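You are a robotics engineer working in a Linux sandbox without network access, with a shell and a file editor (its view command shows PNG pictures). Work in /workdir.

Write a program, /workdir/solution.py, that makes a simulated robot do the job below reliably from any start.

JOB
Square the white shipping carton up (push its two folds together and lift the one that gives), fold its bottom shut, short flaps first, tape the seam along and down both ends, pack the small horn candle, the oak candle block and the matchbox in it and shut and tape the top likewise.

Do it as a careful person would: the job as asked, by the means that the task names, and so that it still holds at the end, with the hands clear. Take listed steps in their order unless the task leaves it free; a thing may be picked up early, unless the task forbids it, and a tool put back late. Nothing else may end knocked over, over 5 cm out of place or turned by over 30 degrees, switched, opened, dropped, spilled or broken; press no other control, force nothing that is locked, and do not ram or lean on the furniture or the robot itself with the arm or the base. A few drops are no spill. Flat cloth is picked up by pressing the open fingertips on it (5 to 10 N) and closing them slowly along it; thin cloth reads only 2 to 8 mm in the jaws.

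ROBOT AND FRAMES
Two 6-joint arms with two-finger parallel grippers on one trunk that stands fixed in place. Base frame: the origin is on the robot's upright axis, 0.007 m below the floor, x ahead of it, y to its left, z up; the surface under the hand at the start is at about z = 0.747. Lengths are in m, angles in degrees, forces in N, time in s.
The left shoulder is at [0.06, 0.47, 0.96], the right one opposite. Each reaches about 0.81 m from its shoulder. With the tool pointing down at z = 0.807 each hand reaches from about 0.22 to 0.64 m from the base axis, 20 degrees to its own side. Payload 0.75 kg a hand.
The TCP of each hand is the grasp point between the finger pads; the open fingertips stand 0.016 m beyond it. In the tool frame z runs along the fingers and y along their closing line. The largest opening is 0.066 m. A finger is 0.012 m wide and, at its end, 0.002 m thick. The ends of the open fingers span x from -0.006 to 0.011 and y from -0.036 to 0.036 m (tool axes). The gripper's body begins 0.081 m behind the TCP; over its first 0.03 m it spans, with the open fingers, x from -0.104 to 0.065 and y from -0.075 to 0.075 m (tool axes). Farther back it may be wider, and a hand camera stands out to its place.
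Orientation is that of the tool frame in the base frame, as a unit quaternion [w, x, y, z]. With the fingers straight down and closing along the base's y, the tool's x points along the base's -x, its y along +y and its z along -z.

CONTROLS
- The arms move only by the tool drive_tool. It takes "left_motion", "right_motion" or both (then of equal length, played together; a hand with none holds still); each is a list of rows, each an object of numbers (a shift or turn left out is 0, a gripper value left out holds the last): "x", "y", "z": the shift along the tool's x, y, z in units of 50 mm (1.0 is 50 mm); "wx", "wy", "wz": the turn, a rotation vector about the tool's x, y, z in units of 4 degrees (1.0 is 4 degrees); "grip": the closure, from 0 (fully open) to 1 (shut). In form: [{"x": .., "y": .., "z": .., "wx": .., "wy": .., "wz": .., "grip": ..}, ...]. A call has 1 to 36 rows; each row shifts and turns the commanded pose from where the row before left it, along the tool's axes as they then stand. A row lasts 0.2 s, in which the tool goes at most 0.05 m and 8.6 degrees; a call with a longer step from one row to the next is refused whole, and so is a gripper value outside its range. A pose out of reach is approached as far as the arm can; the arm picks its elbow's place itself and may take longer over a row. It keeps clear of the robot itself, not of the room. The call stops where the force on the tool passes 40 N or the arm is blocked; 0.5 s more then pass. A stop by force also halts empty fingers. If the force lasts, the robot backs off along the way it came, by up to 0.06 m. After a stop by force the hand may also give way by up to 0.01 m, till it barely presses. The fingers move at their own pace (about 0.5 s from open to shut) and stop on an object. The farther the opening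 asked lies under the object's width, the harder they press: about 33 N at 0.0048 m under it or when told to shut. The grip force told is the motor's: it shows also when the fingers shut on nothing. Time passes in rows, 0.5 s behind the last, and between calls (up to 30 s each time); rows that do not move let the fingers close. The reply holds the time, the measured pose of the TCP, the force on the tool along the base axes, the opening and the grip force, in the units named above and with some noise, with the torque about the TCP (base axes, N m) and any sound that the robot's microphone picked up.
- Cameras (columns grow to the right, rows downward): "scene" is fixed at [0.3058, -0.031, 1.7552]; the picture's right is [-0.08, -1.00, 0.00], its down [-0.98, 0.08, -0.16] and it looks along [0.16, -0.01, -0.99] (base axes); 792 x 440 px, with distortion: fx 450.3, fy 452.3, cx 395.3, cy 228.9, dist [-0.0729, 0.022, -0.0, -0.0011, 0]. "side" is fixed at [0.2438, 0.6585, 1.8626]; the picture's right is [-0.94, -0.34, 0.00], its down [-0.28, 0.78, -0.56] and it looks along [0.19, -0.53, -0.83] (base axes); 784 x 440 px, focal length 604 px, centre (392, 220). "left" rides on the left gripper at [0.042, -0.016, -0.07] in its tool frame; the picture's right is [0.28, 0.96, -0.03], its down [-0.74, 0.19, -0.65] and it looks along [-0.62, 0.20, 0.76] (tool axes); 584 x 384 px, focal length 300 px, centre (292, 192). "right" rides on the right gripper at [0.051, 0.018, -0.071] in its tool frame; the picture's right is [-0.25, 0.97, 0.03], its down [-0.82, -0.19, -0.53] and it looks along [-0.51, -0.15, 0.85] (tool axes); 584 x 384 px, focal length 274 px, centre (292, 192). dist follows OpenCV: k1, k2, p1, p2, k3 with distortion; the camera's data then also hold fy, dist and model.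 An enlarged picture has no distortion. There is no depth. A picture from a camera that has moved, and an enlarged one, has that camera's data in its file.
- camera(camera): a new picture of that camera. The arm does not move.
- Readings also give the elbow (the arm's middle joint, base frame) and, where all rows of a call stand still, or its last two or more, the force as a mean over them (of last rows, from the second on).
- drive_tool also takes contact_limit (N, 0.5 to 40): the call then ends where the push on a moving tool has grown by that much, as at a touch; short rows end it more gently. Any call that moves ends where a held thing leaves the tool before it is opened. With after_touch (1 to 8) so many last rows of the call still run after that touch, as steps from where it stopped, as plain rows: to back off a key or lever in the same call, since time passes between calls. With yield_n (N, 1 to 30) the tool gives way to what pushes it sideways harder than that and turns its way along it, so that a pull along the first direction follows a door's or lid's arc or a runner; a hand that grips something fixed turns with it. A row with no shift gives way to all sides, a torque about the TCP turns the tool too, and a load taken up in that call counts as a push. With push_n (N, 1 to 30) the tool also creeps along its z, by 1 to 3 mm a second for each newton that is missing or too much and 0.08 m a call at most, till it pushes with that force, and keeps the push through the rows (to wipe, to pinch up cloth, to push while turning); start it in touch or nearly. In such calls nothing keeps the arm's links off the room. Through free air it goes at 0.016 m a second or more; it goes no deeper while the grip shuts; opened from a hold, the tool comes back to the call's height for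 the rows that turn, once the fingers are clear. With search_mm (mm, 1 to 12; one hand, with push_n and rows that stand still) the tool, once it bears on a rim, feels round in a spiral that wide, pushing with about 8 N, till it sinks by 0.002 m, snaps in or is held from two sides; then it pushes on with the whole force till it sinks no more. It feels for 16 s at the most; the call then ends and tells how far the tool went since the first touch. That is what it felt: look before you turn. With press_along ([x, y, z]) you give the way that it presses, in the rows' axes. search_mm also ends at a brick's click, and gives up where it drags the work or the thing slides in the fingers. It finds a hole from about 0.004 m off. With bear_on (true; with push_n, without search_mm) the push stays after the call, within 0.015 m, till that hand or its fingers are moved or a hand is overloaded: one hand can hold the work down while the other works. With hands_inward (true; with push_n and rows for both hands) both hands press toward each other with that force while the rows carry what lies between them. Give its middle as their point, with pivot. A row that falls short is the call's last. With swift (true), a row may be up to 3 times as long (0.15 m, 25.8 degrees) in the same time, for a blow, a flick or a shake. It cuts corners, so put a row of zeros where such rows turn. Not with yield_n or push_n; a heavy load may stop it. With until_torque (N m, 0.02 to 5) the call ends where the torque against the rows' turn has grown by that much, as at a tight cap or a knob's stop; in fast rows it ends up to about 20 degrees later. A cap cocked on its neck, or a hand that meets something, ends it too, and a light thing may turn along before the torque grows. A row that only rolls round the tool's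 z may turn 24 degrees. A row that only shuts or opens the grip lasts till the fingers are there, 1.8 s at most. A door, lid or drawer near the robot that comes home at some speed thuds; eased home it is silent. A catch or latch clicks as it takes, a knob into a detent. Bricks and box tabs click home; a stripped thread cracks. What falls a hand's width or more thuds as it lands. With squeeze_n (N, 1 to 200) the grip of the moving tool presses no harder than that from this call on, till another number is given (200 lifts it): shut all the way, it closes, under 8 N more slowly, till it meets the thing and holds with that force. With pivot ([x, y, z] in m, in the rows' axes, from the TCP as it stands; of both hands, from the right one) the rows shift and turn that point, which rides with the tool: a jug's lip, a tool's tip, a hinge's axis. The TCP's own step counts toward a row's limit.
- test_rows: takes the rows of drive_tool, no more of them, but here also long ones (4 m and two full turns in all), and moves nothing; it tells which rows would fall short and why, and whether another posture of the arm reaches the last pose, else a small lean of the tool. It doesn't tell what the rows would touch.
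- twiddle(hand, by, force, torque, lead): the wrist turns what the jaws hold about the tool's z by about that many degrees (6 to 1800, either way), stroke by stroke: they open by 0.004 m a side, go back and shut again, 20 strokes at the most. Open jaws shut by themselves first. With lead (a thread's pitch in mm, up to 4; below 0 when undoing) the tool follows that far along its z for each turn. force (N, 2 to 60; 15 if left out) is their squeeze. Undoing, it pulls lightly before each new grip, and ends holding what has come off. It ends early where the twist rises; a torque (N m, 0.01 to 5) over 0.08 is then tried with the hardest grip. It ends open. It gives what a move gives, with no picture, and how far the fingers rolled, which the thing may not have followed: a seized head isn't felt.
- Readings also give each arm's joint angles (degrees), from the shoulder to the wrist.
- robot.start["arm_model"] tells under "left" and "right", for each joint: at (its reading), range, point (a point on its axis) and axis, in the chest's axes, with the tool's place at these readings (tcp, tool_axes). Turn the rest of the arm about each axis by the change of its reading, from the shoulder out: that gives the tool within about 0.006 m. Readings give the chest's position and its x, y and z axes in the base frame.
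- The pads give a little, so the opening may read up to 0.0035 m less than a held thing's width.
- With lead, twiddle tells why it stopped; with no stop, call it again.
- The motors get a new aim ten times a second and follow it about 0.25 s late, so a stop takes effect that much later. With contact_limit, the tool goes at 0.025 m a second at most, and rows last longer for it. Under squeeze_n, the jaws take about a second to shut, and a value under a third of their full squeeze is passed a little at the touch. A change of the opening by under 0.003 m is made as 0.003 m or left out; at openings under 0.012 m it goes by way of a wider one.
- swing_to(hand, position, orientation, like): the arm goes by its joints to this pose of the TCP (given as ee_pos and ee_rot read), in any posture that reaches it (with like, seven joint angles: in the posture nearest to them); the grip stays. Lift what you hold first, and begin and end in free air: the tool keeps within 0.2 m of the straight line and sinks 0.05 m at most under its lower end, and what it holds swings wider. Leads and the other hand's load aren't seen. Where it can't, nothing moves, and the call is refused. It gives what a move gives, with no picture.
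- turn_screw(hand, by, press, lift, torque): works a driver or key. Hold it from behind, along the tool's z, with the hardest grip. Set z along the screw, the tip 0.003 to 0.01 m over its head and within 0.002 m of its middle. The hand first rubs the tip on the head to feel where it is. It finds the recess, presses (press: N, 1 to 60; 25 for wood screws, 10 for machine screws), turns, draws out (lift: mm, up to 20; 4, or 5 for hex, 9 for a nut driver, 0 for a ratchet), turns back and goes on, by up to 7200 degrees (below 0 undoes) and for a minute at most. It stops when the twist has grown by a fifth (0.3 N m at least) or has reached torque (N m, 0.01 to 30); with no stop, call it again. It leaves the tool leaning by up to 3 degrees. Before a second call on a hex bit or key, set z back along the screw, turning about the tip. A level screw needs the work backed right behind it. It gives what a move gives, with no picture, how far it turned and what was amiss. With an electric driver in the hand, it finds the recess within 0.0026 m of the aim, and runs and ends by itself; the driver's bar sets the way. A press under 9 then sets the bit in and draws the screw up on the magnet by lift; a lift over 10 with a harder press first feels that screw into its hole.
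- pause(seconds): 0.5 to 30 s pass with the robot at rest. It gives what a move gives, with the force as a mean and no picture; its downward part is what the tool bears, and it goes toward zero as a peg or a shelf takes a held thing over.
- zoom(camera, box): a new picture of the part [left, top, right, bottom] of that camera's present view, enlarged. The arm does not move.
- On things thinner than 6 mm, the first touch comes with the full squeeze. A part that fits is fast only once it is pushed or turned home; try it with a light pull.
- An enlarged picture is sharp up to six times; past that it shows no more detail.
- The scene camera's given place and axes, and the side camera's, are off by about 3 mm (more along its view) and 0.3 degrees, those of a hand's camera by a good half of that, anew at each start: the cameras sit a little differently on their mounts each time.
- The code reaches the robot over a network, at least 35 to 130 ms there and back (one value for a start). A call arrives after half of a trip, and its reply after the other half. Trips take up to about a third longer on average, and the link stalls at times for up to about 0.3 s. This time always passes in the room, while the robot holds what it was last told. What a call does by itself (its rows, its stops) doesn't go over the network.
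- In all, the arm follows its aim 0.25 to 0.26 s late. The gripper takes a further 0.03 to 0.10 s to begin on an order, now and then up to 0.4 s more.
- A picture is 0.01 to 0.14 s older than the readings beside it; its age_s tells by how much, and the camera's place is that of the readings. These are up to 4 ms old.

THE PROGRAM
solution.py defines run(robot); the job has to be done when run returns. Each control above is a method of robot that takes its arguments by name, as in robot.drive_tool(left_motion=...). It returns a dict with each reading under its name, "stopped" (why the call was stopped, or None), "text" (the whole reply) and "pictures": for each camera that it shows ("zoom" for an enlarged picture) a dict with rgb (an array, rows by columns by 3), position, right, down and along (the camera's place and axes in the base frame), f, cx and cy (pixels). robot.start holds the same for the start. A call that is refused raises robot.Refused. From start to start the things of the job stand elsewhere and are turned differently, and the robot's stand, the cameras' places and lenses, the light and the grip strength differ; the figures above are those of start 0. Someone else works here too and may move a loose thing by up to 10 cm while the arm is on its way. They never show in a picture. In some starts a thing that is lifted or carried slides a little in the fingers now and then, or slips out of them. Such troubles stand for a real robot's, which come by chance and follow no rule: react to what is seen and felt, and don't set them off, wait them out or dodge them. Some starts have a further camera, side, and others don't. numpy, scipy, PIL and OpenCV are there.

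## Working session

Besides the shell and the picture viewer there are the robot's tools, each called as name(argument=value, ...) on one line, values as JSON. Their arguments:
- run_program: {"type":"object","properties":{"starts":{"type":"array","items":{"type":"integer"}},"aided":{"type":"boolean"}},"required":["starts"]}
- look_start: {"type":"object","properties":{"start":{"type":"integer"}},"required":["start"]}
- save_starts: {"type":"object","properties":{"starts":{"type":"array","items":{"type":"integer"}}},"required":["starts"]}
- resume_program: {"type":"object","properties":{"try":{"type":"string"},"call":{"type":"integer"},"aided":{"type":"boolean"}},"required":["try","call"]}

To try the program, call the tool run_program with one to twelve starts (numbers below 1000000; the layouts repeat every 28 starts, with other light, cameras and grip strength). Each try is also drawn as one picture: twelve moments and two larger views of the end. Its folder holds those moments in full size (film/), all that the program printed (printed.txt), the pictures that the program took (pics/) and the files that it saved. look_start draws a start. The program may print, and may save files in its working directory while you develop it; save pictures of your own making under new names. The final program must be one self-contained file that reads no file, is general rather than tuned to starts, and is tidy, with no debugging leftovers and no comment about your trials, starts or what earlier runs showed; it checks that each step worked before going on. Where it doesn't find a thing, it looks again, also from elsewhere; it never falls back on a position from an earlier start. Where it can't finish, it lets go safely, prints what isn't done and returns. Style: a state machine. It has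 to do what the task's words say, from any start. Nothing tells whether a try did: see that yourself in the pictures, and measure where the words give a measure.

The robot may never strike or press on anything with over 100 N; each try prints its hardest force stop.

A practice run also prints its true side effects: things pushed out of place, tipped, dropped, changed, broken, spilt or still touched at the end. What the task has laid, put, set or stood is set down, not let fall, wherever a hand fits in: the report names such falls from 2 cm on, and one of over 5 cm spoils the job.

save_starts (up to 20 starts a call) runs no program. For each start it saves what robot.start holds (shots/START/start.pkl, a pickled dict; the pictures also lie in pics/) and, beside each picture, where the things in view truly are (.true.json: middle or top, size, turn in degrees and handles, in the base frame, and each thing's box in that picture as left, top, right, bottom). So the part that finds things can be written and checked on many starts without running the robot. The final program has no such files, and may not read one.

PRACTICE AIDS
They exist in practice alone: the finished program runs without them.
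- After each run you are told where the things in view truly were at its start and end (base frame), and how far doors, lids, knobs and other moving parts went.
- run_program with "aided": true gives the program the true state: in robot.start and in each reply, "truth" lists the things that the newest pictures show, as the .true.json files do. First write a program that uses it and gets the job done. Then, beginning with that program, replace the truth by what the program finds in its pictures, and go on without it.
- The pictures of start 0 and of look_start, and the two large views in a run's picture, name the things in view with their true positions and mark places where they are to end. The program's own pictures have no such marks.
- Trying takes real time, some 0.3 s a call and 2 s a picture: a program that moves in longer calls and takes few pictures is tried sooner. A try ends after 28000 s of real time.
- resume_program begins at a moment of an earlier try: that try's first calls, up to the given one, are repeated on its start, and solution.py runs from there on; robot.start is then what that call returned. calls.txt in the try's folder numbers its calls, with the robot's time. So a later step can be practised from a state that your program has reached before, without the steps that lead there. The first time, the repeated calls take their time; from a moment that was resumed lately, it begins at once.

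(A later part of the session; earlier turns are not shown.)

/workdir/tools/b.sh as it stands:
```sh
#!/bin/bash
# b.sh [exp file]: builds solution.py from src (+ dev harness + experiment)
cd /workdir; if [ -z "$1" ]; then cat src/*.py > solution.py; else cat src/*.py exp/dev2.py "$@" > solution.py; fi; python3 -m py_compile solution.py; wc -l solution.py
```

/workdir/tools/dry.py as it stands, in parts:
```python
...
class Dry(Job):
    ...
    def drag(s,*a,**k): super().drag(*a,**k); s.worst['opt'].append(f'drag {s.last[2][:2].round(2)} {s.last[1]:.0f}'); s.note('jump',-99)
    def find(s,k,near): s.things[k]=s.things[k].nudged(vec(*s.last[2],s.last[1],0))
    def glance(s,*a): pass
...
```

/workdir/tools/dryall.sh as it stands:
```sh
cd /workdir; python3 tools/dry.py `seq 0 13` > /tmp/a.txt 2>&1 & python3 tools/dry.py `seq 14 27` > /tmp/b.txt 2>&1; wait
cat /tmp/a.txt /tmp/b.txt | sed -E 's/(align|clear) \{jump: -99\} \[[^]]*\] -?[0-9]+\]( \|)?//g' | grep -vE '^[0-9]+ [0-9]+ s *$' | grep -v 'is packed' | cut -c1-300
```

```bash
cd /workdir && sed -n 330,720p src/60_job.py
```

```text
        self.descend(part(runs, 0, 3))
        self.pinch(*self.arms)
        self.move(part(runs, 3, -4))
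        self.wait(4)
        self.move(part(runs, -4), 0.08)
        self.leave(0.05, *self.arms)
        self.see_carton(goal.opened(88))
        return self.judge()

    def leave(self, opening, *arms):
        """Opens the jaws and draws them off the flaps."""
        self.jaws(opening, *arms)
        ways = {}
        for arm in arms:
            way = backed(arm.way, 0.055)
            sideways = cross(way.p - arm.shoulder, Z)
            ways[arm] = max((swung(way, way.p, sideways, lean) for lean in (0, 5, 10, 15)),
                            key=lambda option: min(arm.plan([option])[0], 3))
        self.move(ways, 0.1)

    # -- moving the standing carton

    def astray(self, station):
        return np.abs(self.spot(self.carton, station).corners() - self.carton.corners()).max()

    def bring(self, station):
        """Takes the carton to its place: by a long flap, or by two corners if it is shut."""
        if self.astray(station) > 0.016:
            goal = self.spot(self.carton, station)
            (self.shove if self.upper_folds(LONG).min() > 40 else self.tow)(goal)
            self.see_carton(goal)

    def along_with(self, way, goal, lift=0.0):
        """Way points that go along with the carton to the goal."""
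        centre = self.carton.centre
        turned, step = wrap(bearing(goal.R[:, 0]) - bearing(self.carton.R[:, 0])), level(goal.centre - centre)
        ways = [swung(way, centre, Z, turned * t, step * t + Z * lift * (t < 1)) for t in np.linspace(0, 1, 7)]
        return [moved._replace(force=moved.R @ way.R.T @ way.force) for moved in ways]

    def tow(self, goal):
        def build(arm, side, end, lean):
            flap = self.carton.facing(-(X + Y) * side, LONG)
            R = frame(-flap.along(np.clip(flap.angle, -25, 25)), x=flap.crease * end) @ turn(Y, -lean)
            way = placed(flap.point(0.052), R, 0.036, at=PAD)
            towing = self.along_with(way._replace(opening=0), goal, 0.004)
            return {arm: [backed(way, 0.08), backed(way, 0.05), way] + towing}

        runs = self.approach(build, self.arms[::-1], (1, -1), (1, -1), (0, 12, -12, 24))
        self.descend(part(runs, 0, 3))
        self.pinch(*runs)
        self.move(part(runs, 3))
        self.leave(0.03, *runs)

    def shove(self, goal):
        """The open hands cage two opposite corners and slide the carton along."""
        def run(corner, lean):
            toward = -unit(self.carton.flap(corner % 4).out + self.carton.flap((corner - 1) % 4).out)
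            point = level(self.carton.corners()[corner % 4]) + Z * (self.carton.lid[2] - 0.026) + toward * 0.027
            way = placed(point, leaning(toward, lean), OPEN, toward, TOE)
            off = [backed(way, 0, Z * up - toward * 0.018) for up in (0.085, 0.045, 0)]
            return off + self.along_with(way, goal) + [self.along_with(clear, goal)[-1] for clear in off[::-1]]

        def build(left_lean, right_lean, between):
            return {self.left: run(between - 1, left_lean), self.right: run(between + 1, right_lean)}

        self.descend(self.approach(build, (20, 35, 8), (20, 35, 8), range(4)), 0.04)

    # -- flaps

    def upper_folds(self, walls):
        return self.carton.folds[self.carton.upper, list(walls)]

    def fold_short(self):
        """Pushes both short flaps far in and holds them there, so that they spring back to level."""
        self.bring(CROSSWISE)

        def run(arm):
            flap = self.carton.facing(-Y * arm.sign, SHORT)
            away = flap.crease * np.sign(flap.crease[0])

            def way(angle, push=0, up=0.0):
                lean, radius = np.interp(angle, (-20, 60, 90), (50, 22, 8)), np.interp(angle, (30, 90), (0.055, 0.035))
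                ahead = np.interp(angle, (60, 90), (0, 8))
                R = frame(-Z * cos(lean) - flap.out * sin(lean) + away * sin(ahead), x=-away)
                normal = flap.normal(angle)
                return placed(flap.point(radius, angle) + normal * 0.004 + Z * up, R, 0, -normal * push)

            return ([way(min(flap.angle, 70) - 18, up=0.04), way(min(flap.angle, 85) - 15), way(flap.angle)]
                    + [way(angle, np.interp(angle, (30, 90), (4, 7))) for angle in np.linspace(flap.angle + 10, 145, 8)]
                    + [way(120), way(100), way(70), way(70, up=0.09)])

        runs = self.approach(lambda: {arm: run(arm) for arm in self.arms})
        self.descend(part(runs, 0, -4), 0.05)
        self.wait(20)
        self.move(part(runs, -4), 0.07)
        self.see_carton(self.carton.folded(SHORT, 88))
        return self.judge()

    def folding_run(self, arm, aside):
        flap = self.carton.facing(-Y * arm.sign, LONG)
        u, toward = self.carton.lengthwise(X), turn(Z, aside) @ -flap.out

        def way(angle, push=0, back=0.0, up=0.0):
            normal = flap.normal(angle)
            point = flap.point(0.06, angle) - u * 0.02 + normal * 0.003 - toward * back + Z * up
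            return placed(point, leaning(toward, np.interp(angle, (-20, 10), (70, 60))), 0, -normal * push, HEEL)

        return ([way(flap.angle, 0, 0.04, 0.05), way(flap.angle, 0, 0.02, 0.005), way(flap.angle)]
                + [way(angle, 5) for angle in np.linspace(flap.angle + 5, 90, 8)] + [way(90, 10)]
                + [way(70), way(50), way(35), way(35, 0, 0.03, 0.03)])

    def fold_long(self):
        """Folds both long flaps shut and holds them, so that they spring back only part of the way."""
        self.bring(ASLANT)
        runs = self.approach(lambda *asides: dict(zip(self.arms, map(self.folding_run, self.arms, asides))),
                             (28, 38), (-20, 20))
        self.descend(part(runs, 0, -4), 0.04)
        self.wait(15)
        self.move(part(runs, -4), 0.07)
        self.see_carton(self.carton.folded(LONG, AJAR))
        return self.judge()

    def flaring_runs(self, walls, *stances):
        def run(arm, nearer, lean):
            flap = self.carton.facing(-Y * arm.sign, walls)
            away = flap.crease * np.sign(flap.crease[0])

            def way(angle, tilt, opening=0.0, radius=0.052):
                return placed(flap.point(radius, angle) - away * nearer, turn(flap.crease, tilt) @ leaning(away, lean),
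                              opening, at=PAD)

            first = way(flap.angle, -12, 0.05, 0.07)
            return ([backed(first, 0.065), backed(first, 0.035), first, way(min(flap.angle, 5), -12, 0.05)]
                    + [way(angle, angle) for angle in (-12, -30, -45, -35, -22)])

        return {arm: run(arm, *stance) for arm, stance in zip(self.arms, stances)}

    def flare(self):
        """Bends the top flaps outward, to make room for the hand."""
        for walls, station, nearer in ((LONG, LENGTHWISE, (0, 0.03, 0.06)), (SHORT, CROSSWISE, (0, 0.025))):
            if self.upper_folds(walls).max() < -12:
                continue
            stances = list(itertools.product(nearer, (0, 12, -12, 24)))
            options = [walls], stances, stances
            if walls is SHORT or self.choose(self.flaring_runs, options)[0] < 0:
                self.bring(station)
            runs = self.approach(self.flaring_runs, *options)
            self.descend(part(runs, 0, 4))
            self.pinch(*self.arms)
            self.move(part(runs, 4, -2))
            self.wait(4)
            self.move(part(runs, -2))
            self.leave(0.025, *self.arms)
            self.see_carton(self.carton.folded(walls, -21))
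            return self.flare
        self.bring(CROSSWISE)
        return self.pack

    def turning_runs(self, pitch, dip, x, yaw):
        """The right hand sways the carton aside on its flaps, and the left pinches the long one that juts out.

        It rolls the carton over, sets its far end down and lets it swivel in the jaws till it stands.
        """
        carton = self.carton
        u = carton.lengthwise(X)
        a = cross(Z, u)
        edge = level(carton.facing(a, LONG, TOP).point(0.055)) - u * 0.088 - a * 0.009 + Z * (self.table + 0.018)
        R = leaning(u, 90 - pitch)
        press = placed(carton.lid + a * 0.05, leaning(a, 20), 0.06, -Z * 18, HEEL)
        swayed = press._replace(p=press.p - a * 0.028 - Z * 0.004, force=press.force - a * 3)
        run = [placed(edge - u * back + Z * up, R, 0.02, u * push)
               for back, up, push in ((0.05, 0.07, 0), (0.04, 0.012, 0), (0.036, 0, 0), (0.036, 0, 0), (0, 0, 2))]
        middle = R.T @ (level(carton.centre) + Z * (self.table + 0.09) - edge) + TIP
        run.append(placed(edge + Z * 0.05, R, 0))
        place = vec(x, -0.04, 0)
        for t in np.linspace(0.125, 1, 8):
            R = leaning(heading(bearing(u) * (1 - t) + yaw * t), 90 - pitch * (1 - t)) @ turn(Z, -180 * t)
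            height = self.table + 0.17 + 0.08 * t * (1 - t)
            run.append(placed(level(carton.centre) * (1 - t) + place * t + Z * height, R, 0, at=middle))
        u, a = heading(yaw), heading(yaw + 90)
        foot = place + Z * self.table - a * 0.077 + u * 0.114
        for t in np.linspace(0, 1, 5):
            R = leaning(u, 90 - dip * t) @ turn(Z, 180)
            run.append(placed(foot + turn(a, pitch * (1 - t)) @ (Z * 0.163 - u * 0.202), R, 0, -Z * 3 * t))
        return {self.right: [backed(press, 0, Z * 0.06), backed(press, 0, Z * 0.015), press, swayed,
                             swayed._replace(force=swayed.force - u * 3)], self.left: run}

    def turn_over(self):
        """Turns the carton onto its taped bottom; the right hand steadies it while the left lets go."""
        left, right = self.arms
        options = (30, 33), (28, 20), (0.42, 0.44), (-20, -12)
        merit, option = self.choose(self.turning_runs, options)
        if merit < 0 or min(map(self.headroom, self.turning_runs(*option)[left])) < 0.02:
            self.bring(ASIDE)
        runs = self.approach(self.turning_runs, *options)
        self.descend(part(runs, 0, 5), 0.03)
        self.pinch(left, slant=0.007)
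        if (right.point(HEEL) - left.point()) @ self.carton.lengthwise(X) > 0.102 and left.width < 0.0035:
            raise Trouble('the flap is barely in the jaws')
        self.move({right: [right.shifted(), backed(right.way, 0.06, Z * 0.03)], left: left.shifted()})
        self.retire(right)
        self.move({left: runs[left][5]}, 0.06)
        self.pinch(left, slant=0.007)
        self.move({left: runs[left][6:-5]}, spin=25)
        self.move({left: runs[left][-5:]}, 0.05)
        self.pinch(left)
        u = unit(level(left.way.R[:, 2]))
        centre = left.point() + u * 0.088 + cross(Z, u) * 0.077
        goal = self.carton.rolled(180).stood(*centre[:2], bearing(u)).resting(self.table)
        self.carton, left.busy = goal, True

        def steadying(farther, end, lean):
            flap = goal.facing(-Y, LONG)
            way = placed(flap.point(0.05, 0) + u * farther, leaning(u * end, lean * -end), 0.05, at=PAD)
            return {right: [backed(way, 0.09), backed(way, 0.05), way], left: [left.way] * 3}

        runs = {right: self.easiest(steadying, (0.06, 0.03), (1, -1), (0, -12, 12, -24))[right]}
        self.reach(runs)
        self.descend(runs)
        self.pinch(right)
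        self.jaws(0.014, left)
        self.move({left: [left.shifted(Z * 0.025 - u * 0.03), left.shifted(Z * 0.08 - u * 0.04)]}, 0.06)
        left.busy = False
        self.leave(0.03, right)
        self.see_carton(goal)
        return self.judge()

    # -- packing

    def packing_run(self, kind):
        grip = self.left.grip
        along, across, roll = vec(*BERTHS[kind]) * ((1, -1, -1) if type(self.homes[Horn]) is FlippedHorn else 1)
        u = self.carton.lengthwise(-Y)
        lean = np.degrees(np.arccos(-grip.R[2, 2]))
        floor = level(self.carton.centre) + Z * (self.table + 0.008)
        berth = placed(floor + u * along + cross(Z, u) * across + Z * abs(sin(roll)) * grip.width / 2,
                       turn(u, roll) @ leaning(u, lean), at=grip.centre)
        aside = -u * (along + 0.03)
        steps = (Z * 0.19 + aside, Z * 0.08 + aside * 0.2, Z * 0.035, ZERO,
                 turn(u, roll) @ Z * 0.04 - u * 0.006, Z * 0.19 + aside)
        return {self.left: [backed(berth, 0, step) for step in steps]}

    def pack(self):
        """Sets the next of the goods down on the floor of the carton."""
        kind = next((kind for kind in GOODS if kind not in self.packed), None)
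        if kind is None:
            self.see_carton()
            return self.fold_short
        arm, thing = self.left, self.things[kind]
        if self.handiness(thing, PACKING_LEANS) > -3:
            self.pick(arm, kind, thing.turns, PACKING_LEANS)
            self.see_carton()
            runs = self.packing_run(kind)
            self.reach(runs)
            self.descend(part(runs, 0, 4), 0.05)
            self.check_grip(arm)
            self.release(arm)
            self.packed.append(self.things.pop(kind).kind)
            self.move(part(runs, 4), 0.08)
        elif self.carton.surrounds(thing.centre):
            self.packed.append(self.things.pop(kind).kind)
        else:
            self.park(kind)
        return self.pack

    # -- taping

    def take_gun(self):
        from_wall = max(0, bearing(self.things[Gun].R[:, 0]) - 42)
        turns = sorted((0, 5, -5, 10, -10), key=lambda turned: abs(turned + from_wall))
        self.pick(self.right, Gun, turns, [Gun.lean])

    def rolling(self, x, z, tilt, force=ZERO):
        """The way point with the roller so many mm beyond and above the lid's middle, and the gun so tilted."""
        u, grip = self.carton.lengthwise(X), self.right.grip
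        gun = frame(cross(u, Z), x=-Z * cos(tilt) - u * sin(tilt))
        return placed(self.carton.lid + (u * x + Z * z) / 1000, gun @ grip.R.T, 0, force, grip.at(Gun.roller + Z * 29))

    def stroke(self, bends, via, *track):
        """The roller comes by way of `via`, is pressed on, rolls along the track and is lifted."""
        side = 0 if track[0][1] > 0 else np.sign(track[0][0])
        force = -6.8 * side * self.carton.lengthwise(X) if side else -14 * Z
        off = vec(13 * side, 0 if side else 12, 0)
        return [self.rolling(*via)._replace(bends=bends), self.rolling(*track[0] + off), self.rolling(*track[0]),
                *(self.rolling(*point, force) for point in track), self.rolling(*track[-1] + off)]

    def outward_run(self, steep, tilt):
        """Up the far wall and along the far part of the seam. Tilted so, the gun does not pry the jaws open."""
        depth = 46 if self.taped else 55
        return {self.right: self.stroke(DOWN, (150, 60, steep - 12), (126, -depth, steep), (126, -8, steep))
                + self.stroke(DOWN, (132, 24, steep - 10), (103, 12, tilt + 4), (35, 12, tilt))}

    def homeward_run(self, steep, tilt):
        """Along the rest of the seam, down the near wall and back up to its edge, and off over the blade."""
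        first = 24 if self.tries(self.tape) % 2 else 40
        wall = [(-126, -depth, max(-74, steep - (57 - depth) / 4)) for depth in (first, 57, 7)]
        return {self.right: self.stroke(UP, (50, 32, tilt), (55, 12, tilt), (-110, 12, tilt))
                + self.stroke(UP, (-140, 24, steep + 20), *wall)
                + [self.rolling(-165, 0, -50), self.rolling(-160, 70, -45), self.rolling(-120, 110, -45)]}

    def pressing_run(self, along, across, opening, aside, lean):
        """The left hand holds the lid down."""
        u = self.carton.lengthwise(X)
        point = self.carton.lid + u * along + cross(Z, u) * across
        way = placed(point, leaning(heading(bearing(u) - aside), lean), opening, at=HEEL)
        return {self.left: [backed(way, 0, Z * 0.08), backed(way, 0, Z * 0.035),
                            backed(way, 0, Z * 0.015)._replace(force=-Z * 12), way._replace(force=-Z * 20)]}

    def lay(self, *strokes):
        """Rolls each stroke, again and harder till the tape is heard to come off the roll."""
        arm = self.right
        for stroke in strokes:
            self.move({arm: stroke[:2]}, 0.08)
            self.settle(arm)
            for harder in 0.85 + 0.15 * min(self.tries(self.tape), 3) + vec(0, 0.25, 0.5):
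                self.move({arm: [way._replace(force=way.force * harder) for way in stroke[1:]]}, 0.04)
                self.check_grip(arm)
                if 'rip' in self.heard:
                    break
            else:
                raise Trouble('the tape does not take')

    def tape(self):
        """Lays one strip over the carton from the far wall to the near one."""
        left, right = self.arms
        if self.astray(ASLANT) > 0.028:
            self.bring(ASLANT)
        self.take_gun()
        outward = self.choose(self.outward_run, [(48, 44, 40, 35, 28), (0, -6, 6, 12)])[1]
        self.reach({right: [self.rolling(70, 100, 25)] + self.outward_run(*outward)[right]})
        self.see_gun(right)
        self.descend(self.approach(self.pressing_run, [-0.04], [0], [OPEN], (12, 22, 0, 30), (42, 34, 50)), 0.04)
        left.busy = True
        self.carton = self.carton.folded(range(4), 90)
        run = self.outward_run(*outward)[right]
        self.lay(run[:6], run[6:])

        steps = ZERO, Z * 0.025, Z * 0.04 - self.carton.lengthwise(X) * 0.03
        self.move({left: [left.shifted(step) for step in steps]}, 0.05)
        runs = self.easiest(self.pressing_run, [-0.02], [0.056], [0.03], (90, 78, 66, 55), (55, 65))
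        self.reach(runs)
        self.move(runs, 0.06)
        run = self.easiest(self.homeward_run, range(-74, -54, 2), (-14, -20, -26, -32))[right]
        self.wring(right, run)
        self.lay(run[:6], run[6:-3])
        self.move({right: run[-3:]}, 0.08)

        self.move({left: [left.shifted(), backed(left.way, 0.05, Z * 0.04)]})
        left.busy = False
        self.put_back(right)
        self.review()
        return self.judge()

    def tidy(self):
        """Puts the gun back if it has slipped from the hand."""
        if Gun in self.strays and np.abs(self.things[Gun].balls - self.homes[Gun].balls).max() > 0.03:
            self.take_gun()
            self.put_back(self.right)
        return self.finish

    def finish(self):
        for arm in self.arms:
            self.retire(arm)
        print('The carton is packed, shut and taped.')

    def give_up(self):
        """Lets go safely and tells what is not done."""
        with suppress(Trouble, self.robot.Refused):
            self.let_go()
        for arm in self.arms:
            with suppress(Trouble, self.robot.Refused):
                self.retire(arm)
        steps = ([('shutting and taping the bottom', BOTTOM in self.taped)]
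                 + [('packing the ' + kind.name, kind in self.packed) for kind in GOODS]
                 + [('shutting and taping the top', TOP in self.taped)])
        print('Not done:', ', '.join(step for step, done in steps if not done) or 'tidying up')


def run(robot):
    job = Job(robot)
    state = job.take_stock
    while state:
        job.attempts[job.attempt(state)] += 1
        if job.tries(state) > ATTEMPTS.get(state.__name__, USUAL_ATTEMPTS):
            state = job.give_up
        try:
            state = state()
        except (Trouble, robot.Refused, ValueError) as trouble:
            print('%s: %s' % (state.__name__, trouble))
            state = job.recover
```

```bash
cd /workdir && sed -i 's/def find(s,k,near)/def find_again(s,k,near)/' tools/dry.py && bash tools/b.sh && (time python3 tools/smoke2.py 3 | tail -4) 2>&1 | tail -8; awk 'length>120' solution.py | head
```

```text
2586 solution.py
The carton is packed, shut and taped.
hash f22baa5c16823e80440a9ad2c05e6af0

real	0m9.855s
user	0m9.850s
sys	0m0.192s
```

```bash
cd /workdir && time bash tools/dryall.sh
```

```text
real	1m37.414s
user	3m10.651s
sys	0m0.339s
```

```bash
cd /workdir && echo "drop_clear drop_pack" > exp/aid.txt && bash tools/b.sh exp/j1.py exp/k2.py
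```

```text
2793 solution.py
```

run_program(starts=[13,20,2,7,9,343,22], aided=true)

```text
start 13: the program ran to its end; ended at 1524 s after 875 calls; force stops 0; side effects: stall tee was pushed out of place; order stand was dropped, not set down; oak candle block was let fall 15 cm into its place; picture: runs/090_start13/film.png
truly, at the start (base frame, m): white shipping carton middle [0.422, -0.112, 0.746], turned -73.0 degrees; small horn candle middle [0.382, 0.089, 0.759], turned 85.0 degrees; white shipping carton inside top [0.38, -0.125, 0.823], turned -73.0 degrees; oak candle block middle [0.607, 0.105, 0.762], turned 13.0 degrees; matchbox middle [0.62, -0.125, 0.755], turned 137.0 degrees; white shipping carton back bottom flap middle [0.38, -0.281, 0.755], turned to 0.0 degrees (shut 90.0, open 0.0); white shipping carton back wall middle [0.465, -0.256, 0.755], turned to 178.0 degrees (shut 90.0, open 0.0); white shipping carton front bottom flap middle [0.337, -0.137, 0.746], turned to 0.0 degrees (shut 90.0, open 0.0); white shipping carton left wall middle [0.412, -0.078, 0.752], turned to 2.0 degrees (shut 90.0, open 0.0); white shipping carton left bottom flap middle [0.331, -0.103, 0.752], turned to 0.0 degrees (shut 90.0, open 0.0); folded blue t-shirt middle [0.442, 0.277, 0.775], turned -94.0 degrees; white shipping carton back top flap middle [0.55, -0.23, 0.755], turned to 0.0 degrees (shut 90.0, open 0.0); white shipping carton left top flap middle [0.494, -0.054, 0.752], turned to 0.0 degrees (shut 90.0, open 0.0); folded blue t-shirt middle [0.452, 0.28, 0.754], turned -97.0 degrees; white shipping carton front top flap middle [0.508, -0.087, 0.746], turned to 0.0 degrees (shut 90.0, open 0.0); red tape gun middle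 [0.475, -0.538, 0.773], turned 59.0 degrees
truly, at the end (base frame, m): white shipping carton middle [0.465, -0.042, 0.797], turned -90.0 degrees; small horn candle middle [0.416, -0.024, 0.778], turned 174.0 degrees; white shipping carton inside top [0.388, -0.042, 0.752], turned -90.0 degrees; oak candle block middle [0.538, 0.049, 0.762], turned 150.0 degrees; matchbox middle [0.556, 0.473, 0.755], turned 0.0 degrees; white shipping carton left top flap middle [0.386, 0.081, 0.879], turned to -22.1 degrees (shut 90.0, open 0.0); white shipping carton back top flap middle [0.297, -0.049, 0.883], turned to -21.3 degrees (shut 90.0, open 0.0); white shipping carton front top flap middle [0.479, -0.042, 0.883], turned to -21.3 degrees (shut 90.0, open 0.0); white shipping carton left wall middle [0.387, 0.066, 0.797], turned to 87.6 degrees (shut 90.0, open 0.0); white shipping carton back wall middle [0.311, -0.049, 0.797], turned to 92.4 degrees (shut 90.0, open 0.0); white shipping carton right top flap middle [0.39, -0.172, 0.879], turned to -22.4 degrees (shut 90.0, open 0.0); white shipping carton left bottom flap middle [0.389, 0.028, 0.75], turned to 89.9 degrees (shut 90.0, open 0.0); folded blue t-shirt middle [0.449, 0.277, 0.754], turned -98.0 degrees; folded blue t-shirt middle [0.437, 0.274, 0.775], turned -98.0 degrees; white shipping carton back bottom flap middle [0.35, -0.049, 0.746], turned to 90.2 degrees (shut 90.0, open 0.0); white shipping carton front bottom flap middle [0.427, -0.042, 0.746], turned to 90.1 degrees (shut 90.0, open 0.0)
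truly, parts that move: white shipping carton back bottom flap turns from 90 (shut) to 0 (open) degrees: 0 at the start, -7.3 to 90.4 on the way, 90.2 at the end; white shipping carton back wall turns from 90 (shut) to 0 (open) degrees: 178 at the start, 45 to 178 on the way, 92.4 at the end; white shipping carton front bottom flap turns from 90 (shut) to 0 (open) degrees: 0 at the start, -1.3 to 90.4 on the way, 90.1 at the end; white shipping carton left wall turns from 90 (shut) to 0 (open) degrees: 2 at the start, 2 to 135 on the way, 87.6 at the end; white shipping carton left bottom flap turns from 90 (shut) to 0 (open) degrees: 0 at the start, -1.2 to 149 on the way, 89.9 at the end; white shipping carton back top flap turns from 90 (shut) to 0 (open) degrees: 0 at the start, -42.4 to 2.5 on the way, -21.3 at the end; white shipping carton left top flap turns from 90 (shut) to 0 (open) degrees: 0 at the start, -43.2 to 6.3 on the way, -22.1 at the end; white shipping carton front top flap turns from 90 (shut) to 0 (open) degrees: 0 at the start, -41.6 to 11.5 on the way, -21.3 at the end

start 20: the program ran to its end; ended at 1308 s after 767 calls; force stops 1, the hardest at 48 N; side effects: order matches was dropped, not set down; matchbox was let fall 18 cm into its place; picture: runs/090_start20/film.png
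truly, at the start (base frame, m): white shipping carton middle [0.408, -0.061, 0.732], turned -98.0 degrees; small horn candle middle [0.331, 0.153, 0.745], turned 111.0 degrees; white shipping carton inside top [0.364, -0.055, 0.809], turned -98.0 degrees; oak candle block middle [0.475, 0.133, 0.749], turned -149.0 degrees; matchbox middle [0.614, 0.172, 0.741], turned -145.0 degrees; white shipping carton back wall middle [0.387, -0.21, 0.741], turned to 178.0 degrees (shut 90.0, open 0.0); white shipping carton back bottom flap middle [0.299, -0.197, 0.741], turned to 0.0 degrees (shut 90.0, open 0.0); white shipping carton back top flap middle [0.475, -0.222, 0.741], turned to 0.0 degrees (shut 90.0, open 0.0); white shipping carton left wall middle [0.413, -0.026, 0.739], turned to 2.0 degrees (shut 90.0, open 0.0); white shipping carton front bottom flap middle [0.32, -0.048, 0.732], turned to 0.0 degrees (shut 90.0, open 0.0); white shipping carton front top flap middle [0.496, -0.074, 0.732], turned to 0.0 degrees (shut 90.0, open 0.0); white shipping carton left bottom flap middle [0.329, -0.014, 0.739], turned to 0.0 degrees (shut 90.0, open 0.0); white shipping carton left top flap middle [0.497, -0.039, 0.739], turned to 0.0 degrees (shut 90.0, open 0.0); folded blue t-shirt middle [0.403, 0.336, 0.761], turned -94.0 degrees; folded blue t-shirt middle [0.413, 0.34, 0.74], turned -96.0 degrees; red tape gun middle [0.37, -0.43, 0.759], turned -37.0 degrees
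truly, at the end (base frame, m): white shipping carton middle [0.461, -0.041, 0.783], turned -89.0 degrees; small horn candle middle [0.367, -0.018, 0.75], turned -5.0 degrees; white shipping carton inside top [0.384, -0.042, 0.738], turned -89.0 degrees; oak candle block middle [0.417, -0.031, 0.755], turned -177.0 degrees; matchbox middle [0.512, 0.134, 0.741], turned -107.0 degrees; white shipping carton left top flap middle [0.38, 0.08, 0.865], turned to -22.2 degrees (shut 90.0, open 0.0); white shipping carton front top flap middle [0.474, -0.04, 0.869], turned to -19.9 degrees (shut 90.0, open 0.0); white shipping carton left wall middle [0.381, 0.066, 0.783], turned to 87.4 degrees (shut 90.0, open 0.0); red tape gun middle [0.373, -0.438, 0.759], turned -41.0 degrees; white shipping carton left bottom flap middle [0.384, 0.028, 0.736], turned to 89.9 degrees (shut 90.0, open 0.0); white shipping carton back top flap middle [0.294, -0.051, 0.869], turned to -20.1 degrees (shut 90.0, open 0.0); white shipping carton right top flap middle [0.388, -0.172, 0.865], turned to -22.1 degrees (shut 90.0, open 0.0); white shipping carton front bottom flap middle [0.423, -0.042, 0.732], turned to 90.1 degrees (shut 90.0, open 0.0); white shipping carton back wall middle [0.307, -0.051, 0.783], turned to 92.6 degrees (shut 90.0, open 0.0); white shipping carton back bottom flap middle [0.346, -0.05, 0.732], turned to 90.2 degrees (shut 90.0, open 0.0); folded blue t-shirt middle [0.405, 0.353, 0.761], turned -96.0 degrees
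truly, parts that move: white shipping carton back wall turns from 90 (shut) to 0 (open) degrees: 178 at the start, 45 to 178 on the way, 92.6 at the end; white shipping carton back bottom flap turns from 90 (shut) to 0 (open) degrees: 0 at the start, -7.3 to 90.3 on the way, 90.2 at the end; white shipping carton back top flap turns from 90 (shut) to 0 (open) degrees: 0 at the start, -39.4 to 1.5 on the way, -20.1 at the end; white shipping carton left wall turns from 90 (shut) to 0 (open) degrees: 2 at the start, 2 to 135 on the way, 87.4 at the end; white shipping carton front bottom flap turns from 90 (shut) to 0 (open) degrees: 0 at the start, 0 to 90.3 on the way, 90.1 at the end; white shipping carton front top flap turns from 90 (shut) to 0 (open) degrees: 0 at the start, -39.2 to 15.6 on the way, -19.9 at the end; white shipping carton left bottom flap turns from 90 (shut) to 0 (open) degrees: 0 at the start, -0.4 to 148.9 on the way, 89.9 at the end; white shipping carton left top flap turns from 90 (shut) to 0 (open) degrees: 0 at the start, -43.3 to 2.5 on the way, -22.2 at the end

start 2: the program ran to its end; ended at 1253 s after 672 calls; force stops 0; side effects: order candle was dropped, not set down; order matches was dropped, not set down; small horn candle was let fall 17 cm into its place; matchbox was let fall 9 cm into its place; picture: runs/090_start2/film.png
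truly, at the start (base frame, m): white shipping carton middle [0.461, 0.027, 0.739], turned -88.0 degrees; small horn candle middle [0.392, 0.221, 0.75], turned 119.0 degrees; white shipping carton inside top [0.417, 0.026, 0.815], turned -88.0 degrees; oak candle block middle [0.59, 0.253, 0.756], turned 78.0 degrees; matchbox middle [0.576, 0.166, 0.747], turned 165.0 degrees; folded blue t-shirt middle [0.436, 0.414, 0.768], turned -83.0 degrees; white shipping carton back bottom flap middle [0.377, -0.126, 0.748], turned to 0.0 degrees (shut 90.0, open 0.0); white shipping carton front bottom flap middle [0.372, 0.024, 0.739], turned to 0.0 degrees (shut 90.0, open 0.0); white shipping carton left bottom flap middle [0.375, 0.059, 0.745], turned to 0.0 degrees (shut 90.0, open 0.0); folded blue t-shirt middle [0.446, 0.419, 0.747], turned -86.0 degrees; white shipping carton left wall middle [0.46, 0.062, 0.745], turned to 2.0 degrees (shut 90.0, open 0.0); white shipping carton back wall middle [0.466, -0.123, 0.748], turned to 178.0 degrees (shut 90.0, open 0.0); white shipping carton left top flap middle [0.545, 0.065, 0.745], turned to 0.0 degrees (shut 90.0, open 0.0); white shipping carton front top flap middle [0.55, 0.03, 0.739], turned to 0.0 degrees (shut 90.0, open 0.0); white shipping carton back top flap middle [0.554, -0.12, 0.748], turned to 0.0 degrees (shut 90.0, open 0.0)
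truly, at the end (base frame, m): white shipping carton middle [0.491, -0.054, 0.789], turned -89.0 degrees; small horn candle middle [0.382, 0.073, 0.75], turned -104.0 degrees; white shipping carton inside top [0.415, -0.055, 0.745], turned -89.0 degrees; oak candle block middle [0.598, 0.249, 0.756], turned 81.0 degrees; matchbox middle [0.583, 0.43, 0.766], turned -178.0 degrees; white shipping carton back top flap middle [0.324, -0.062, 0.876], turned to -21.1 degrees (shut 90.0, open 0.0); white shipping carton left top flap middle [0.413, 0.068, 0.872], turned to -21.8 degrees (shut 90.0, open 0.0); white shipping carton right top flap middle [0.417, -0.184, 0.871], turned to -22.3 degrees (shut 90.0, open 0.0); white shipping carton back wall middle [0.338, -0.062, 0.789], turned to 92.6 degrees (shut 90.0, open 0.0); white shipping carton left wall middle [0.413, 0.054, 0.789], turned to 87.4 degrees (shut 90.0, open 0.0); white shipping carton front top flap middle [0.505, -0.054, 0.876], turned to -21.2 degrees (shut 90.0, open 0.0); white shipping carton right wall middle [0.416, -0.17, 0.789], turned to 87.4 degrees (shut 90.0, open 0.0); white shipping carton left bottom flap middle [0.415, 0.016, 0.743], turned to 89.9 degrees (shut 90.0, open 0.0); white shipping carton back bottom flap middle [0.376, -0.061, 0.739], turned to 90.2 degrees (shut 90.0, open 0.0); white shipping carton right bottom flap middle [0.414, -0.132, 0.743], turned to 89.9 degrees (shut 90.0, open 0.0); white shipping carton front bottom flap middle [0.453, -0.054, 0.739], turned to 90.1 degrees (shut 90.0, open 0.0)
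truly, parts that move: white shipping carton back bottom flap turns from 90 (shut) to 0 (open) degrees: 0 at the start, -7.6 to 90.3 on the way, 90.2 at the end; white shipping carton front bottom flap turns from 90 (shut) to 0 (open) degrees: 0 at the start, -1.1 to 90.3 on the way, 90.1 at the end; white shipping carton left bottom flap turns from 90 (shut) to 0 (open) degrees: 0 at the start, -0.9 to 149 on the way, 89.9 at the end; white shipping carton left wall turns from 90 (shut) to 0 (open) degrees: 2 at the start, 2 to 135 on the way, 87.4 at the end; white shipping carton back wall turns from 90 (shut) to 0 (open) degrees: 178 at the start, 45 to 178 on the way, 92.6 at the end; white shipping carton left top flap turns from 90 (shut) to 0 (open) degrees: 0 at the start, -43.2 to 2.5 on the way, -21.8 at the end; white shipping carton front top flap turns from 90 (shut) to 0 (open) degrees: 0 at the start, -41.4 to 14.3 on the way, -21.2 at the end; white shipping carton back top flap turns from 90 (shut) to 0 (open) degrees: 0 at the start, -42.5 to 3 on the way, -21.1 at the end

start 7: the program ran to its end; ended at 1918 s after 1066 calls; force stops 0; side effects: none; picture: runs/090_start7/film.png
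truly, at the start (base frame, m): white shipping carton middle [0.357, -0.093, 0.741], turned -64.0 degrees; small horn candle middle [0.308, 0.14, 0.752], turned 108.0 degrees; white shipping carton inside top [0.316, -0.112, 0.817], turned -64.0 degrees; oak candle block middle [0.453, 0.166, 0.758], turned 56.0 degrees; matchbox middle [0.598, 0.111, 0.75], turned 83.0 degrees; white shipping carton back wall middle [0.422, -0.227, 0.75], turned to 178.0 degrees (shut 90.0, open 0.0); white shipping carton back bottom flap middle [0.342, -0.266, 0.75], turned to 0.0 degrees (shut 90.0, open 0.0); white shipping carton back top flap middle [0.502, -0.189, 0.75], turned to 0.0 degrees (shut 90.0, open 0.0); white shipping carton front bottom flap middle [0.277, -0.131, 0.741], turned to 0.0 degrees (shut 90.0, open 0.0); white shipping carton left wall middle [0.341, -0.061, 0.747], turned to 2.0 degrees (shut 90.0, open 0.0); white shipping carton front top flap middle [0.436, -0.054, 0.741], turned to 0.0 degrees (shut 90.0, open 0.0); white shipping carton left bottom flap middle [0.265, -0.098, 0.747], turned to 0.0 degrees (shut 90.0, open 0.0); white shipping carton left top flap middle [0.418, -0.024, 0.747], turned to 0.0 degrees (shut 90.0, open 0.0); red tape gun middle [0.42, -0.44, 0.768], turned -21.0 degrees; folded blue t-shirt middle [0.388, 0.341, 0.77], turned -91.0 degrees; folded blue t-shirt middle [0.398, 0.345, 0.749], turned -94.0 degrees
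truly, at the end (base frame, m): white shipping carton middle [0.454, -0.027, 0.791], turned -40.0 degrees; small horn candle middle [0.377, -0.088, 0.757], turned 46.0 degrees; white shipping carton inside top [0.404, -0.085, 0.747], turned -40.0 degrees; oak candle block middle [0.415, -0.051, 0.763], turned 52.0 degrees; matchbox middle [0.475, -0.1, 0.757], turned 141.0 degrees; folded blue t-shirt middle [0.384, 0.345, 0.77], turned -88.0 degrees; red tape gun middle [0.419, -0.442, 0.768], turned -23.0 degrees; folded blue t-shirt middle [0.397, 0.346, 0.749], turned -93.0 degrees; white shipping carton right top flap middle [0.462, -0.136, 0.838], turned to 90.2 degrees (shut 90.0, open 0.0); white shipping carton back top flap middle [0.384, -0.119, 0.842], turned to 90.3 degrees (shut 90.0, open 0.0); white shipping carton back wall middle [0.36, -0.148, 0.791], turned to 92.6 degrees (shut 90.0, open 0.0); white shipping carton right wall middle [0.492, -0.16, 0.791], turned to 87.4 degrees (shut 90.0, open 0.0); blue t-shirt middle [0.664, 0.318, 0.766], its own corners (two of the hem, then the upper outer ends) [[0.744, 0.321, 0.74], [0.671, 0.316, 0.74], [0.619, 0.421, 0.74], [0.716, 0.241, 0.74]], the middle of its top edge [0.579, 0.345, 0.744], 21% lying open; white shipping carton front top flap middle [0.429, -0.056, 0.842], turned to 90.3 degrees (shut 90.0, open 0.0); white shipping carton back bottom flap middle [0.384, -0.119, 0.741], turned to 90.0 degrees (shut 90.0, open 0.0); white shipping carton left top flap middle [0.352, -0.038, 0.838], turned to 90.4 degrees (shut 90.0, open 0.0)
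truly, parts that move: white shipping carton back wall turns from 90 (shut) to 0 (open) degrees: 178 at the start, 45 to 178 on the way, 92.6 at the end; white shipping carton back bottom flap turns from 90 (shut) to 0 (open) degrees: 0 at the start, -7.7 to 90.3 on the way, 90 at the end; white shipping carton back top flap turns from 90 (shut) to 0 (open) degrees: 0 at the start, -45.3 to 90.3 on the way, 90.3 at the end; white shipping carton front bottom flap turns from 90 (shut) to 0 (open) degrees: 0 at the start, -1.4 to 90.3 on the way, 90 at the end; white shipping carton left wall turns from 90 (shut) to 0 (open) degrees: 2 at the start, 2 to 135 on the way, 87.4 at the end; white shipping carton front top flap turns from 90 (shut) to 0 (open) degrees: 0 at the start, -37.6 to 90.3 on the way, 90.3 at the end; white shipping carton left bottom flap turns from 90 (shut) to 0 (open) degrees: 0 at the start, -1.1 to 148.6 on the way, 89.7 at the end; white shipping carton left top flap turns from 90 (shut) to 0 (open) degrees: 0 at the start, -43.5 to 148.6 on the way, 90.4 at the end
The carton is packed, shut and taped.

start 9: the program ran to its end; ended at 1697 s after 959 calls; force stops 0; side effects: none; picture: runs/090_start9/film.png
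truly, at the start (base frame, m): white shipping carton middle [0.458, -0.079, 0.733], turned -102.0 degrees; small horn candle middle [0.353, 0.104, 0.745], turned 84.0 degrees; white shipping carton inside top [0.414, -0.07, 0.81], turned -102.0 degrees; oak candle block middle [0.477, 0.131, 0.751], turned -123.0 degrees; matchbox middle [0.627, 0.124, 0.743], turned 179.0 degrees; white shipping carton back bottom flap middle [0.34, -0.207, 0.743], turned to 0.0 degrees (shut 90.0, open 0.0); white shipping carton left bottom flap middle [0.382, -0.027, 0.74], turned to 0.0 degrees (shut 90.0, open 0.0); white shipping carton front bottom flap middle [0.371, -0.061, 0.733], turned to 0.0 degrees (shut 90.0, open 0.0); white shipping carton back wall middle [0.427, -0.226, 0.743], turned to 178.0 degrees (shut 90.0, open 0.0); folded blue t-shirt middle [0.437, 0.318, 0.763], turned -93.0 degrees; white shipping carton left wall middle [0.465, -0.045, 0.74], turned to 2.0 degrees (shut 90.0, open 0.0); folded blue t-shirt middle [0.447, 0.321, 0.742], turned -95.0 degrees; white shipping carton back top flap middle [0.514, -0.244, 0.743], turned to 0.0 degrees (shut 90.0, open 0.0); white shipping carton front top flap middle [0.544, -0.097, 0.733], turned to 0.0 degrees (shut 90.0, open 0.0); white shipping carton left top flap middle [0.548, -0.062, 0.74], turned to 0.0 degrees (shut 90.0, open 0.0); red tape gun middle [0.433, -0.446, 0.761], turned -27.0 degrees
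truly, at the end (base frame, m): white shipping carton middle [0.45, -0.029, 0.784], turned -41.0 degrees; small horn candle middle [0.368, -0.086, 0.75], turned 44.0 degrees; white shipping carton inside top [0.4, -0.087, 0.739], turned -41.0 degrees; oak candle block middle [0.413, -0.055, 0.756], turned -39.0 degrees; matchbox middle [0.469, -0.1, 0.75], turned 142.0 degrees; folded blue t-shirt middle [0.437, 0.318, 0.763], turned -93.0 degrees; red tape gun middle [0.435, -0.454, 0.761], turned -31.0 degrees; folded blue t-shirt middle [0.447, 0.321, 0.742], turned -96.0 degrees; white shipping carton right top flap middle [0.458, -0.138, 0.831], turned to 90.3 degrees (shut 90.0, open 0.0); white shipping carton back top flap middle [0.38, -0.121, 0.835], turned to 90.3 degrees (shut 90.0, open 0.0); white shipping carton right wall middle [0.488, -0.162, 0.784], turned to 87.4 degrees (shut 90.0, open 0.0); white shipping carton back wall middle [0.355, -0.15, 0.784], turned to 92.6 degrees (shut 90.0, open 0.0); white shipping carton front top flap middle [0.425, -0.058, 0.835], turned to 90.3 degrees (shut 90.0, open 0.0); white shipping carton back bottom flap middle [0.38, -0.121, 0.733], turned to 90.0 degrees (shut 90.0, open 0.0); white shipping carton left top flap middle [0.348, -0.04, 0.831], turned to 90.3 degrees (shut 90.0, open 0.0); blue t-shirt middle [0.713, 0.287, 0.759], its own corners (two of the hem, then the upper outer ends) [[0.792, 0.287, 0.733], [0.719, 0.286, 0.733], [0.67, 0.39, 0.733], [0.762, 0.208, 0.733]], the middle of its top edge [0.63, 0.319, 0.737], 20% lying open
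truly, parts that move: white shipping carton back bottom flap turns from 90 (shut) to 0 (open) degrees: 0 at the start, -7.5 to 90.3 on the way, 90 at the end; white shipping carton left bottom flap turns from 90 (shut) to 0 (open) degrees: 0 at the start, -0.2 to 144.1 on the way, 89.7 at the end; white shipping carton front bottom flap turns from 90 (shut) to 0 (open) degrees: 0 at the start, -0.6 to 90.3 on the way, 90 at the end; white shipping carton back wall turns from 90 (shut) to 0 (open) degrees: 178 at the start, 45 to 178 on the way, 92.6 at the end; white shipping carton left wall turns from 90 (shut) to 0 (open) degrees: 2 at the start, 2 to 135 on the way, 87.4 at the end; white shipping carton back top flap turns from 90 (shut) to 0 (open) degrees: 0 at the start, -41.6 to 90.3 on the way, 90.3 at the end; white shipping carton front top flap turns from 90 (shut) to 0 (open) degrees: 0 at the start, -41.3 to 90.3 on the way, 90.3 at the end; white shipping carton left top flap turns from 90 (shut) to 0 (open) degrees: 0 at the start, -43.7 to 148.6 on the way, 90.3 at the end
The carton is packed, shut and taped.

start 343: the program ran to its end; ended at 1070 s after 619 calls; force stops 0; side effects: none; picture: runs/090_start343/film.png
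truly, at the start (base frame, m): white shipping carton middle [0.357, -0.093, 0.741], turned -64.0 degrees; small horn candle middle [0.308, 0.14, 0.752], turned 108.0 degrees; white shipping carton inside top [0.316, -0.112, 0.817], turned -64.0 degrees; oak candle block middle [0.453, 0.166, 0.758], turned 56.0 degrees; matchbox middle [0.598, 0.111, 0.75], turned 83.0 degrees; white shipping carton left bottom flap middle [0.265, -0.098, 0.747], turned to 0.0 degrees (shut 90.0, open 0.0); white shipping carton front bottom flap middle [0.277, -0.131, 0.741], turned to 0.0 degrees (shut 90.0, open 0.0); white shipping carton left wall middle [0.341, -0.061, 0.747], turned to 2.0 degrees (shut 90.0, open 0.0); white shipping carton back bottom flap middle [0.342, -0.266, 0.75], turned to 0.0 degrees (shut 90.0, open 0.0); white shipping carton back wall middle [0.422, -0.227, 0.75], turned to 178.0 degrees (shut 90.0, open 0.0); white shipping carton left top flap middle [0.418, -0.024, 0.747], turned to 0.0 degrees (shut 90.0, open 0.0); white shipping carton front top flap middle [0.436, -0.054, 0.741], turned to 0.0 degrees (shut 90.0, open 0.0); white shipping carton back top flap middle [0.502, -0.189, 0.75], turned to 0.0 degrees (shut 90.0, open 0.0); folded blue t-shirt middle [0.388, 0.341, 0.77], turned -91.0 degrees; folded blue t-shirt middle [0.398, 0.345, 0.749], turned -94.0 degrees; red tape gun middle [0.42, -0.44, 0.768], turned -21.0 degrees
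truly, at the end (base frame, m): white shipping carton middle [0.35, -0.138, 0.865], turned -39.0 degrees; small horn candle middle [0.459, 0.577, 0.752], turned 86.0 degrees; white shipping carton inside top [0.399, -0.079, 0.91], turned -39.0 degrees; oak candle block middle [0.5, 0.68, 0.758], turned 0.0 degrees; matchbox middle [0.625, 0.573, 0.75], turned 178.0 degrees; folded blue t-shirt middle [0.388, 0.341, 0.77], turned -91.0 degrees; red tape gun middle [0.433, -0.451, 0.768], turned -26.0 degrees; folded blue t-shirt middle [0.398, 0.345, 0.749], turned -94.0 degrees; white shipping carton right bottom flap middle [0.458, -0.126, 0.912], turned to 90.3 degrees (shut 90.0, open 0.0); white shipping carton right wall middle [0.487, -0.151, 0.865], turned to 88.3 degrees (shut 90.0, open 0.0); white shipping carton front bottom flap middle [0.374, -0.109, 0.916], turned to 90.3 degrees (shut 90.0, open 0.0); white shipping carton right top flap middle [0.487, -0.151, 0.78], turned to 0.1 degrees (shut 90.0, open 0.0); white shipping carton front top flap middle [0.35, -0.138, 0.776], turned to 0.7 degrees (shut 90.0, open 0.0); white shipping carton back bottom flap middle [0.426, -0.052, 0.916], turned to 90.3 degrees (shut 90.0, open 0.0); blue t-shirt middle [0.664, 0.32, 0.771], its own corners (two of the hem, then the upper outer ends) [[0.744, 0.321, 0.74], [0.671, 0.316, 0.74], [0.619, 0.42, 0.74], [0.716, 0.241, 0.74]], the middle of its top edge [0.582, 0.346, 0.744], 20% lying open; white shipping carton left bottom flap middle [0.343, -0.034, 0.912], turned to 90.3 degrees (shut 90.0, open 0.0)
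truly, parts that move: white shipping carton left bottom flap turns from 90 (shut) to 0 (open) degrees: 0 at the start, -0.3 to 148.6 on the way, 90.3 at the end; white shipping carton front bottom flap turns from 90 (shut) to 0 (open) degrees: 0 at the start, -0.2 to 90.3 on the way, 90.3 at the end; white shipping carton left wall turns from 90 (shut) to 0 (open) degrees: 2 at the start, 2 to 135 on the way, 88.3 at the end; white shipping carton back bottom flap turns from 90 (shut) to 0 (open) degrees: 0 at the start, -7.5 to 90.3 on the way, 90.3 at the end; white shipping carton back wall turns from 90 (shut) to 0 (open) degrees: 178 at the start, 45 to 178 on the way, 91.7 at the end; white shipping carton left top flap turns from 90 (shut) to 0 (open) degrees: 0 at the start, -0.8 to 0.7 on the way, 0.7 at the end; white shipping carton front top flap turns from 90 (shut) to 0 (open) degrees: 0 at the start, 0 to 2.8 on the way, 0.7 at the end; white shipping carton back top flap turns from 90 (shut) to 0 (open) degrees: 0 at the start, -0.6 to 1 on the way, 0.2 at the end
Not done: shutting and taping the bottom, packing the horn candle, packing the candle block, packing the matchbox, shutting and taping the top

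start 22: the program ran to its end; ended at 1542 s after 883 calls; force stops 0; side effects: none; picture: runs/090_start22/film.png
truly, at the start (base frame, m): white shipping carton middle [0.486, 0.02, 0.747], turned -120.0 degrees; small horn candle middle [0.35, 0.227, 0.759], turned 104.0 degrees; white shipping carton inside top [0.447, 0.042, 0.823], turned -120.0 degrees; oak candle block middle [0.514, 0.277, 0.763], turned -171.0 degrees; matchbox middle [0.651, 0.234, 0.756], turned 69.0 degrees; white shipping carton back bottom flap middle [0.335, -0.066, 0.756], turned to 0.0 degrees (shut 90.0, open 0.0); white shipping carton right bottom flap middle [0.321, -0.099, 0.749], turned to -0.0 degrees (shut 90.0, open 0.0); white shipping carton back wall middle [0.412, -0.11, 0.756], turned to 178.0 degrees (shut 90.0, open 0.0); white shipping carton back top flap middle [0.489, -0.154, 0.756], turned to 0.0 degrees (shut 90.0, open 0.0); white shipping carton front bottom flap middle [0.409, 0.064, 0.747], turned to 0.0 degrees (shut 90.0, open 0.0); white shipping carton left bottom flap middle [0.43, 0.093, 0.753], turned to 0.0 degrees (shut 90.0, open 0.0); white shipping carton left wall middle [0.504, 0.051, 0.753], turned to 2.0 degrees (shut 90.0, open 0.0); folded blue t-shirt middle [0.407, 0.411, 0.776], turned -88.0 degrees; white shipping carton front top flap middle [0.564, -0.024, 0.747], turned to 0.0 degrees (shut 90.0, open 0.0); folded blue t-shirt middle [0.417, 0.415, 0.755], turned -90.0 degrees; white shipping carton left top flap middle [0.577, 0.009, 0.753], turned to 0.0 degrees (shut 90.0, open 0.0)
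truly, at the end (base frame, m): white shipping carton middle [0.45, -0.027, 0.797], turned -40.0 degrees; small horn candle middle [0.41, -0.063, 0.771], turned -128.0 degrees; white shipping carton inside top [0.4, -0.085, 0.753], turned -40.0 degrees; oak candle block middle [0.368, -0.105, 0.768], turned 138.0 degrees; matchbox middle [0.425, -0.153, 0.763], turned -40.0 degrees; folded blue t-shirt middle [0.407, 0.411, 0.776], turned -88.0 degrees; red tape gun middle [0.423, -0.366, 0.774], turned 23.0 degrees; folded blue t-shirt middle [0.417, 0.415, 0.755], turned -90.0 degrees; white shipping carton right top flap middle [0.458, -0.136, 0.844], turned to 90.1 degrees (shut 90.0, open 0.0); white shipping carton back top flap middle [0.38, -0.118, 0.848], turned to 90.3 degrees (shut 90.0, open 0.0); white shipping carton right wall middle [0.488, -0.159, 0.797], turned to 87.7 degrees (shut 90.0, open 0.0); white shipping carton back wall middle [0.355, -0.148, 0.797], turned to 92.3 degrees (shut 90.0, open 0.0); blue t-shirt middle [0.686, 0.406, 0.773], its own corners (two of the hem, then the upper outer ends) [[0.764, 0.411, 0.746], [0.691, 0.404, 0.746], [0.636, 0.506, 0.746], [0.74, 0.33, 0.746]], the middle of its top edge [0.603, 0.436, 0.75], 20% lying open; white shipping carton front top flap middle [0.425, -0.056, 0.848], turned to 90.3 degrees (shut 90.0, open 0.0); white shipping carton back bottom flap middle [0.38, -0.118, 0.747], turned to 90.0 degrees (shut 90.0, open 0.0); white shipping carton left top flap middle [0.347, -0.038, 0.844], turned to 90.4 degrees (shut 90.0, open 0.0)
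truly, parts that move: white shipping carton back bottom flap turns from 90 (shut) to 0 (open) degrees: 0 at the start, -7.8 to 90.4 on the way, 90 at the end; white shipping carton right bottom flap turns from 90 (shut) to 0 (open) degrees: -0 at the start, -0.4 to 148.6 on the way, 89.7 at the end; white shipping carton back wall turns from 90 (shut) to 0 (open) degrees: 178 at the start, 45 to 178 on the way, 92.3 at the end; white shipping carton back top flap turns from 90 (shut) to 0 (open) degrees: 0 at the start, -39.4 to 90.3 on the way, 90.3 at the end; white shipping carton front bottom flap turns from 90 (shut) to 0 (open) degrees: 0 at the start, -0.9 to 90.3 on the way, 90 at the end; white shipping carton left bottom flap turns from 90 (shut) to 0 (open) degrees: 0 at the start, 0 to 149.4 on the way, 89.7 at the end; white shipping carton left wall turns from 90 (shut) to 0 (open) degrees: 2 at the start, 2 to 135 on the way, 87.7 at the end; white shipping carton front top flap turns from 90 (shut) to 0 (open) degrees: 0 at the start, -39.9 to 90.4 on the way, 90.3 at the end
The carton is packed, shut and taped.
```

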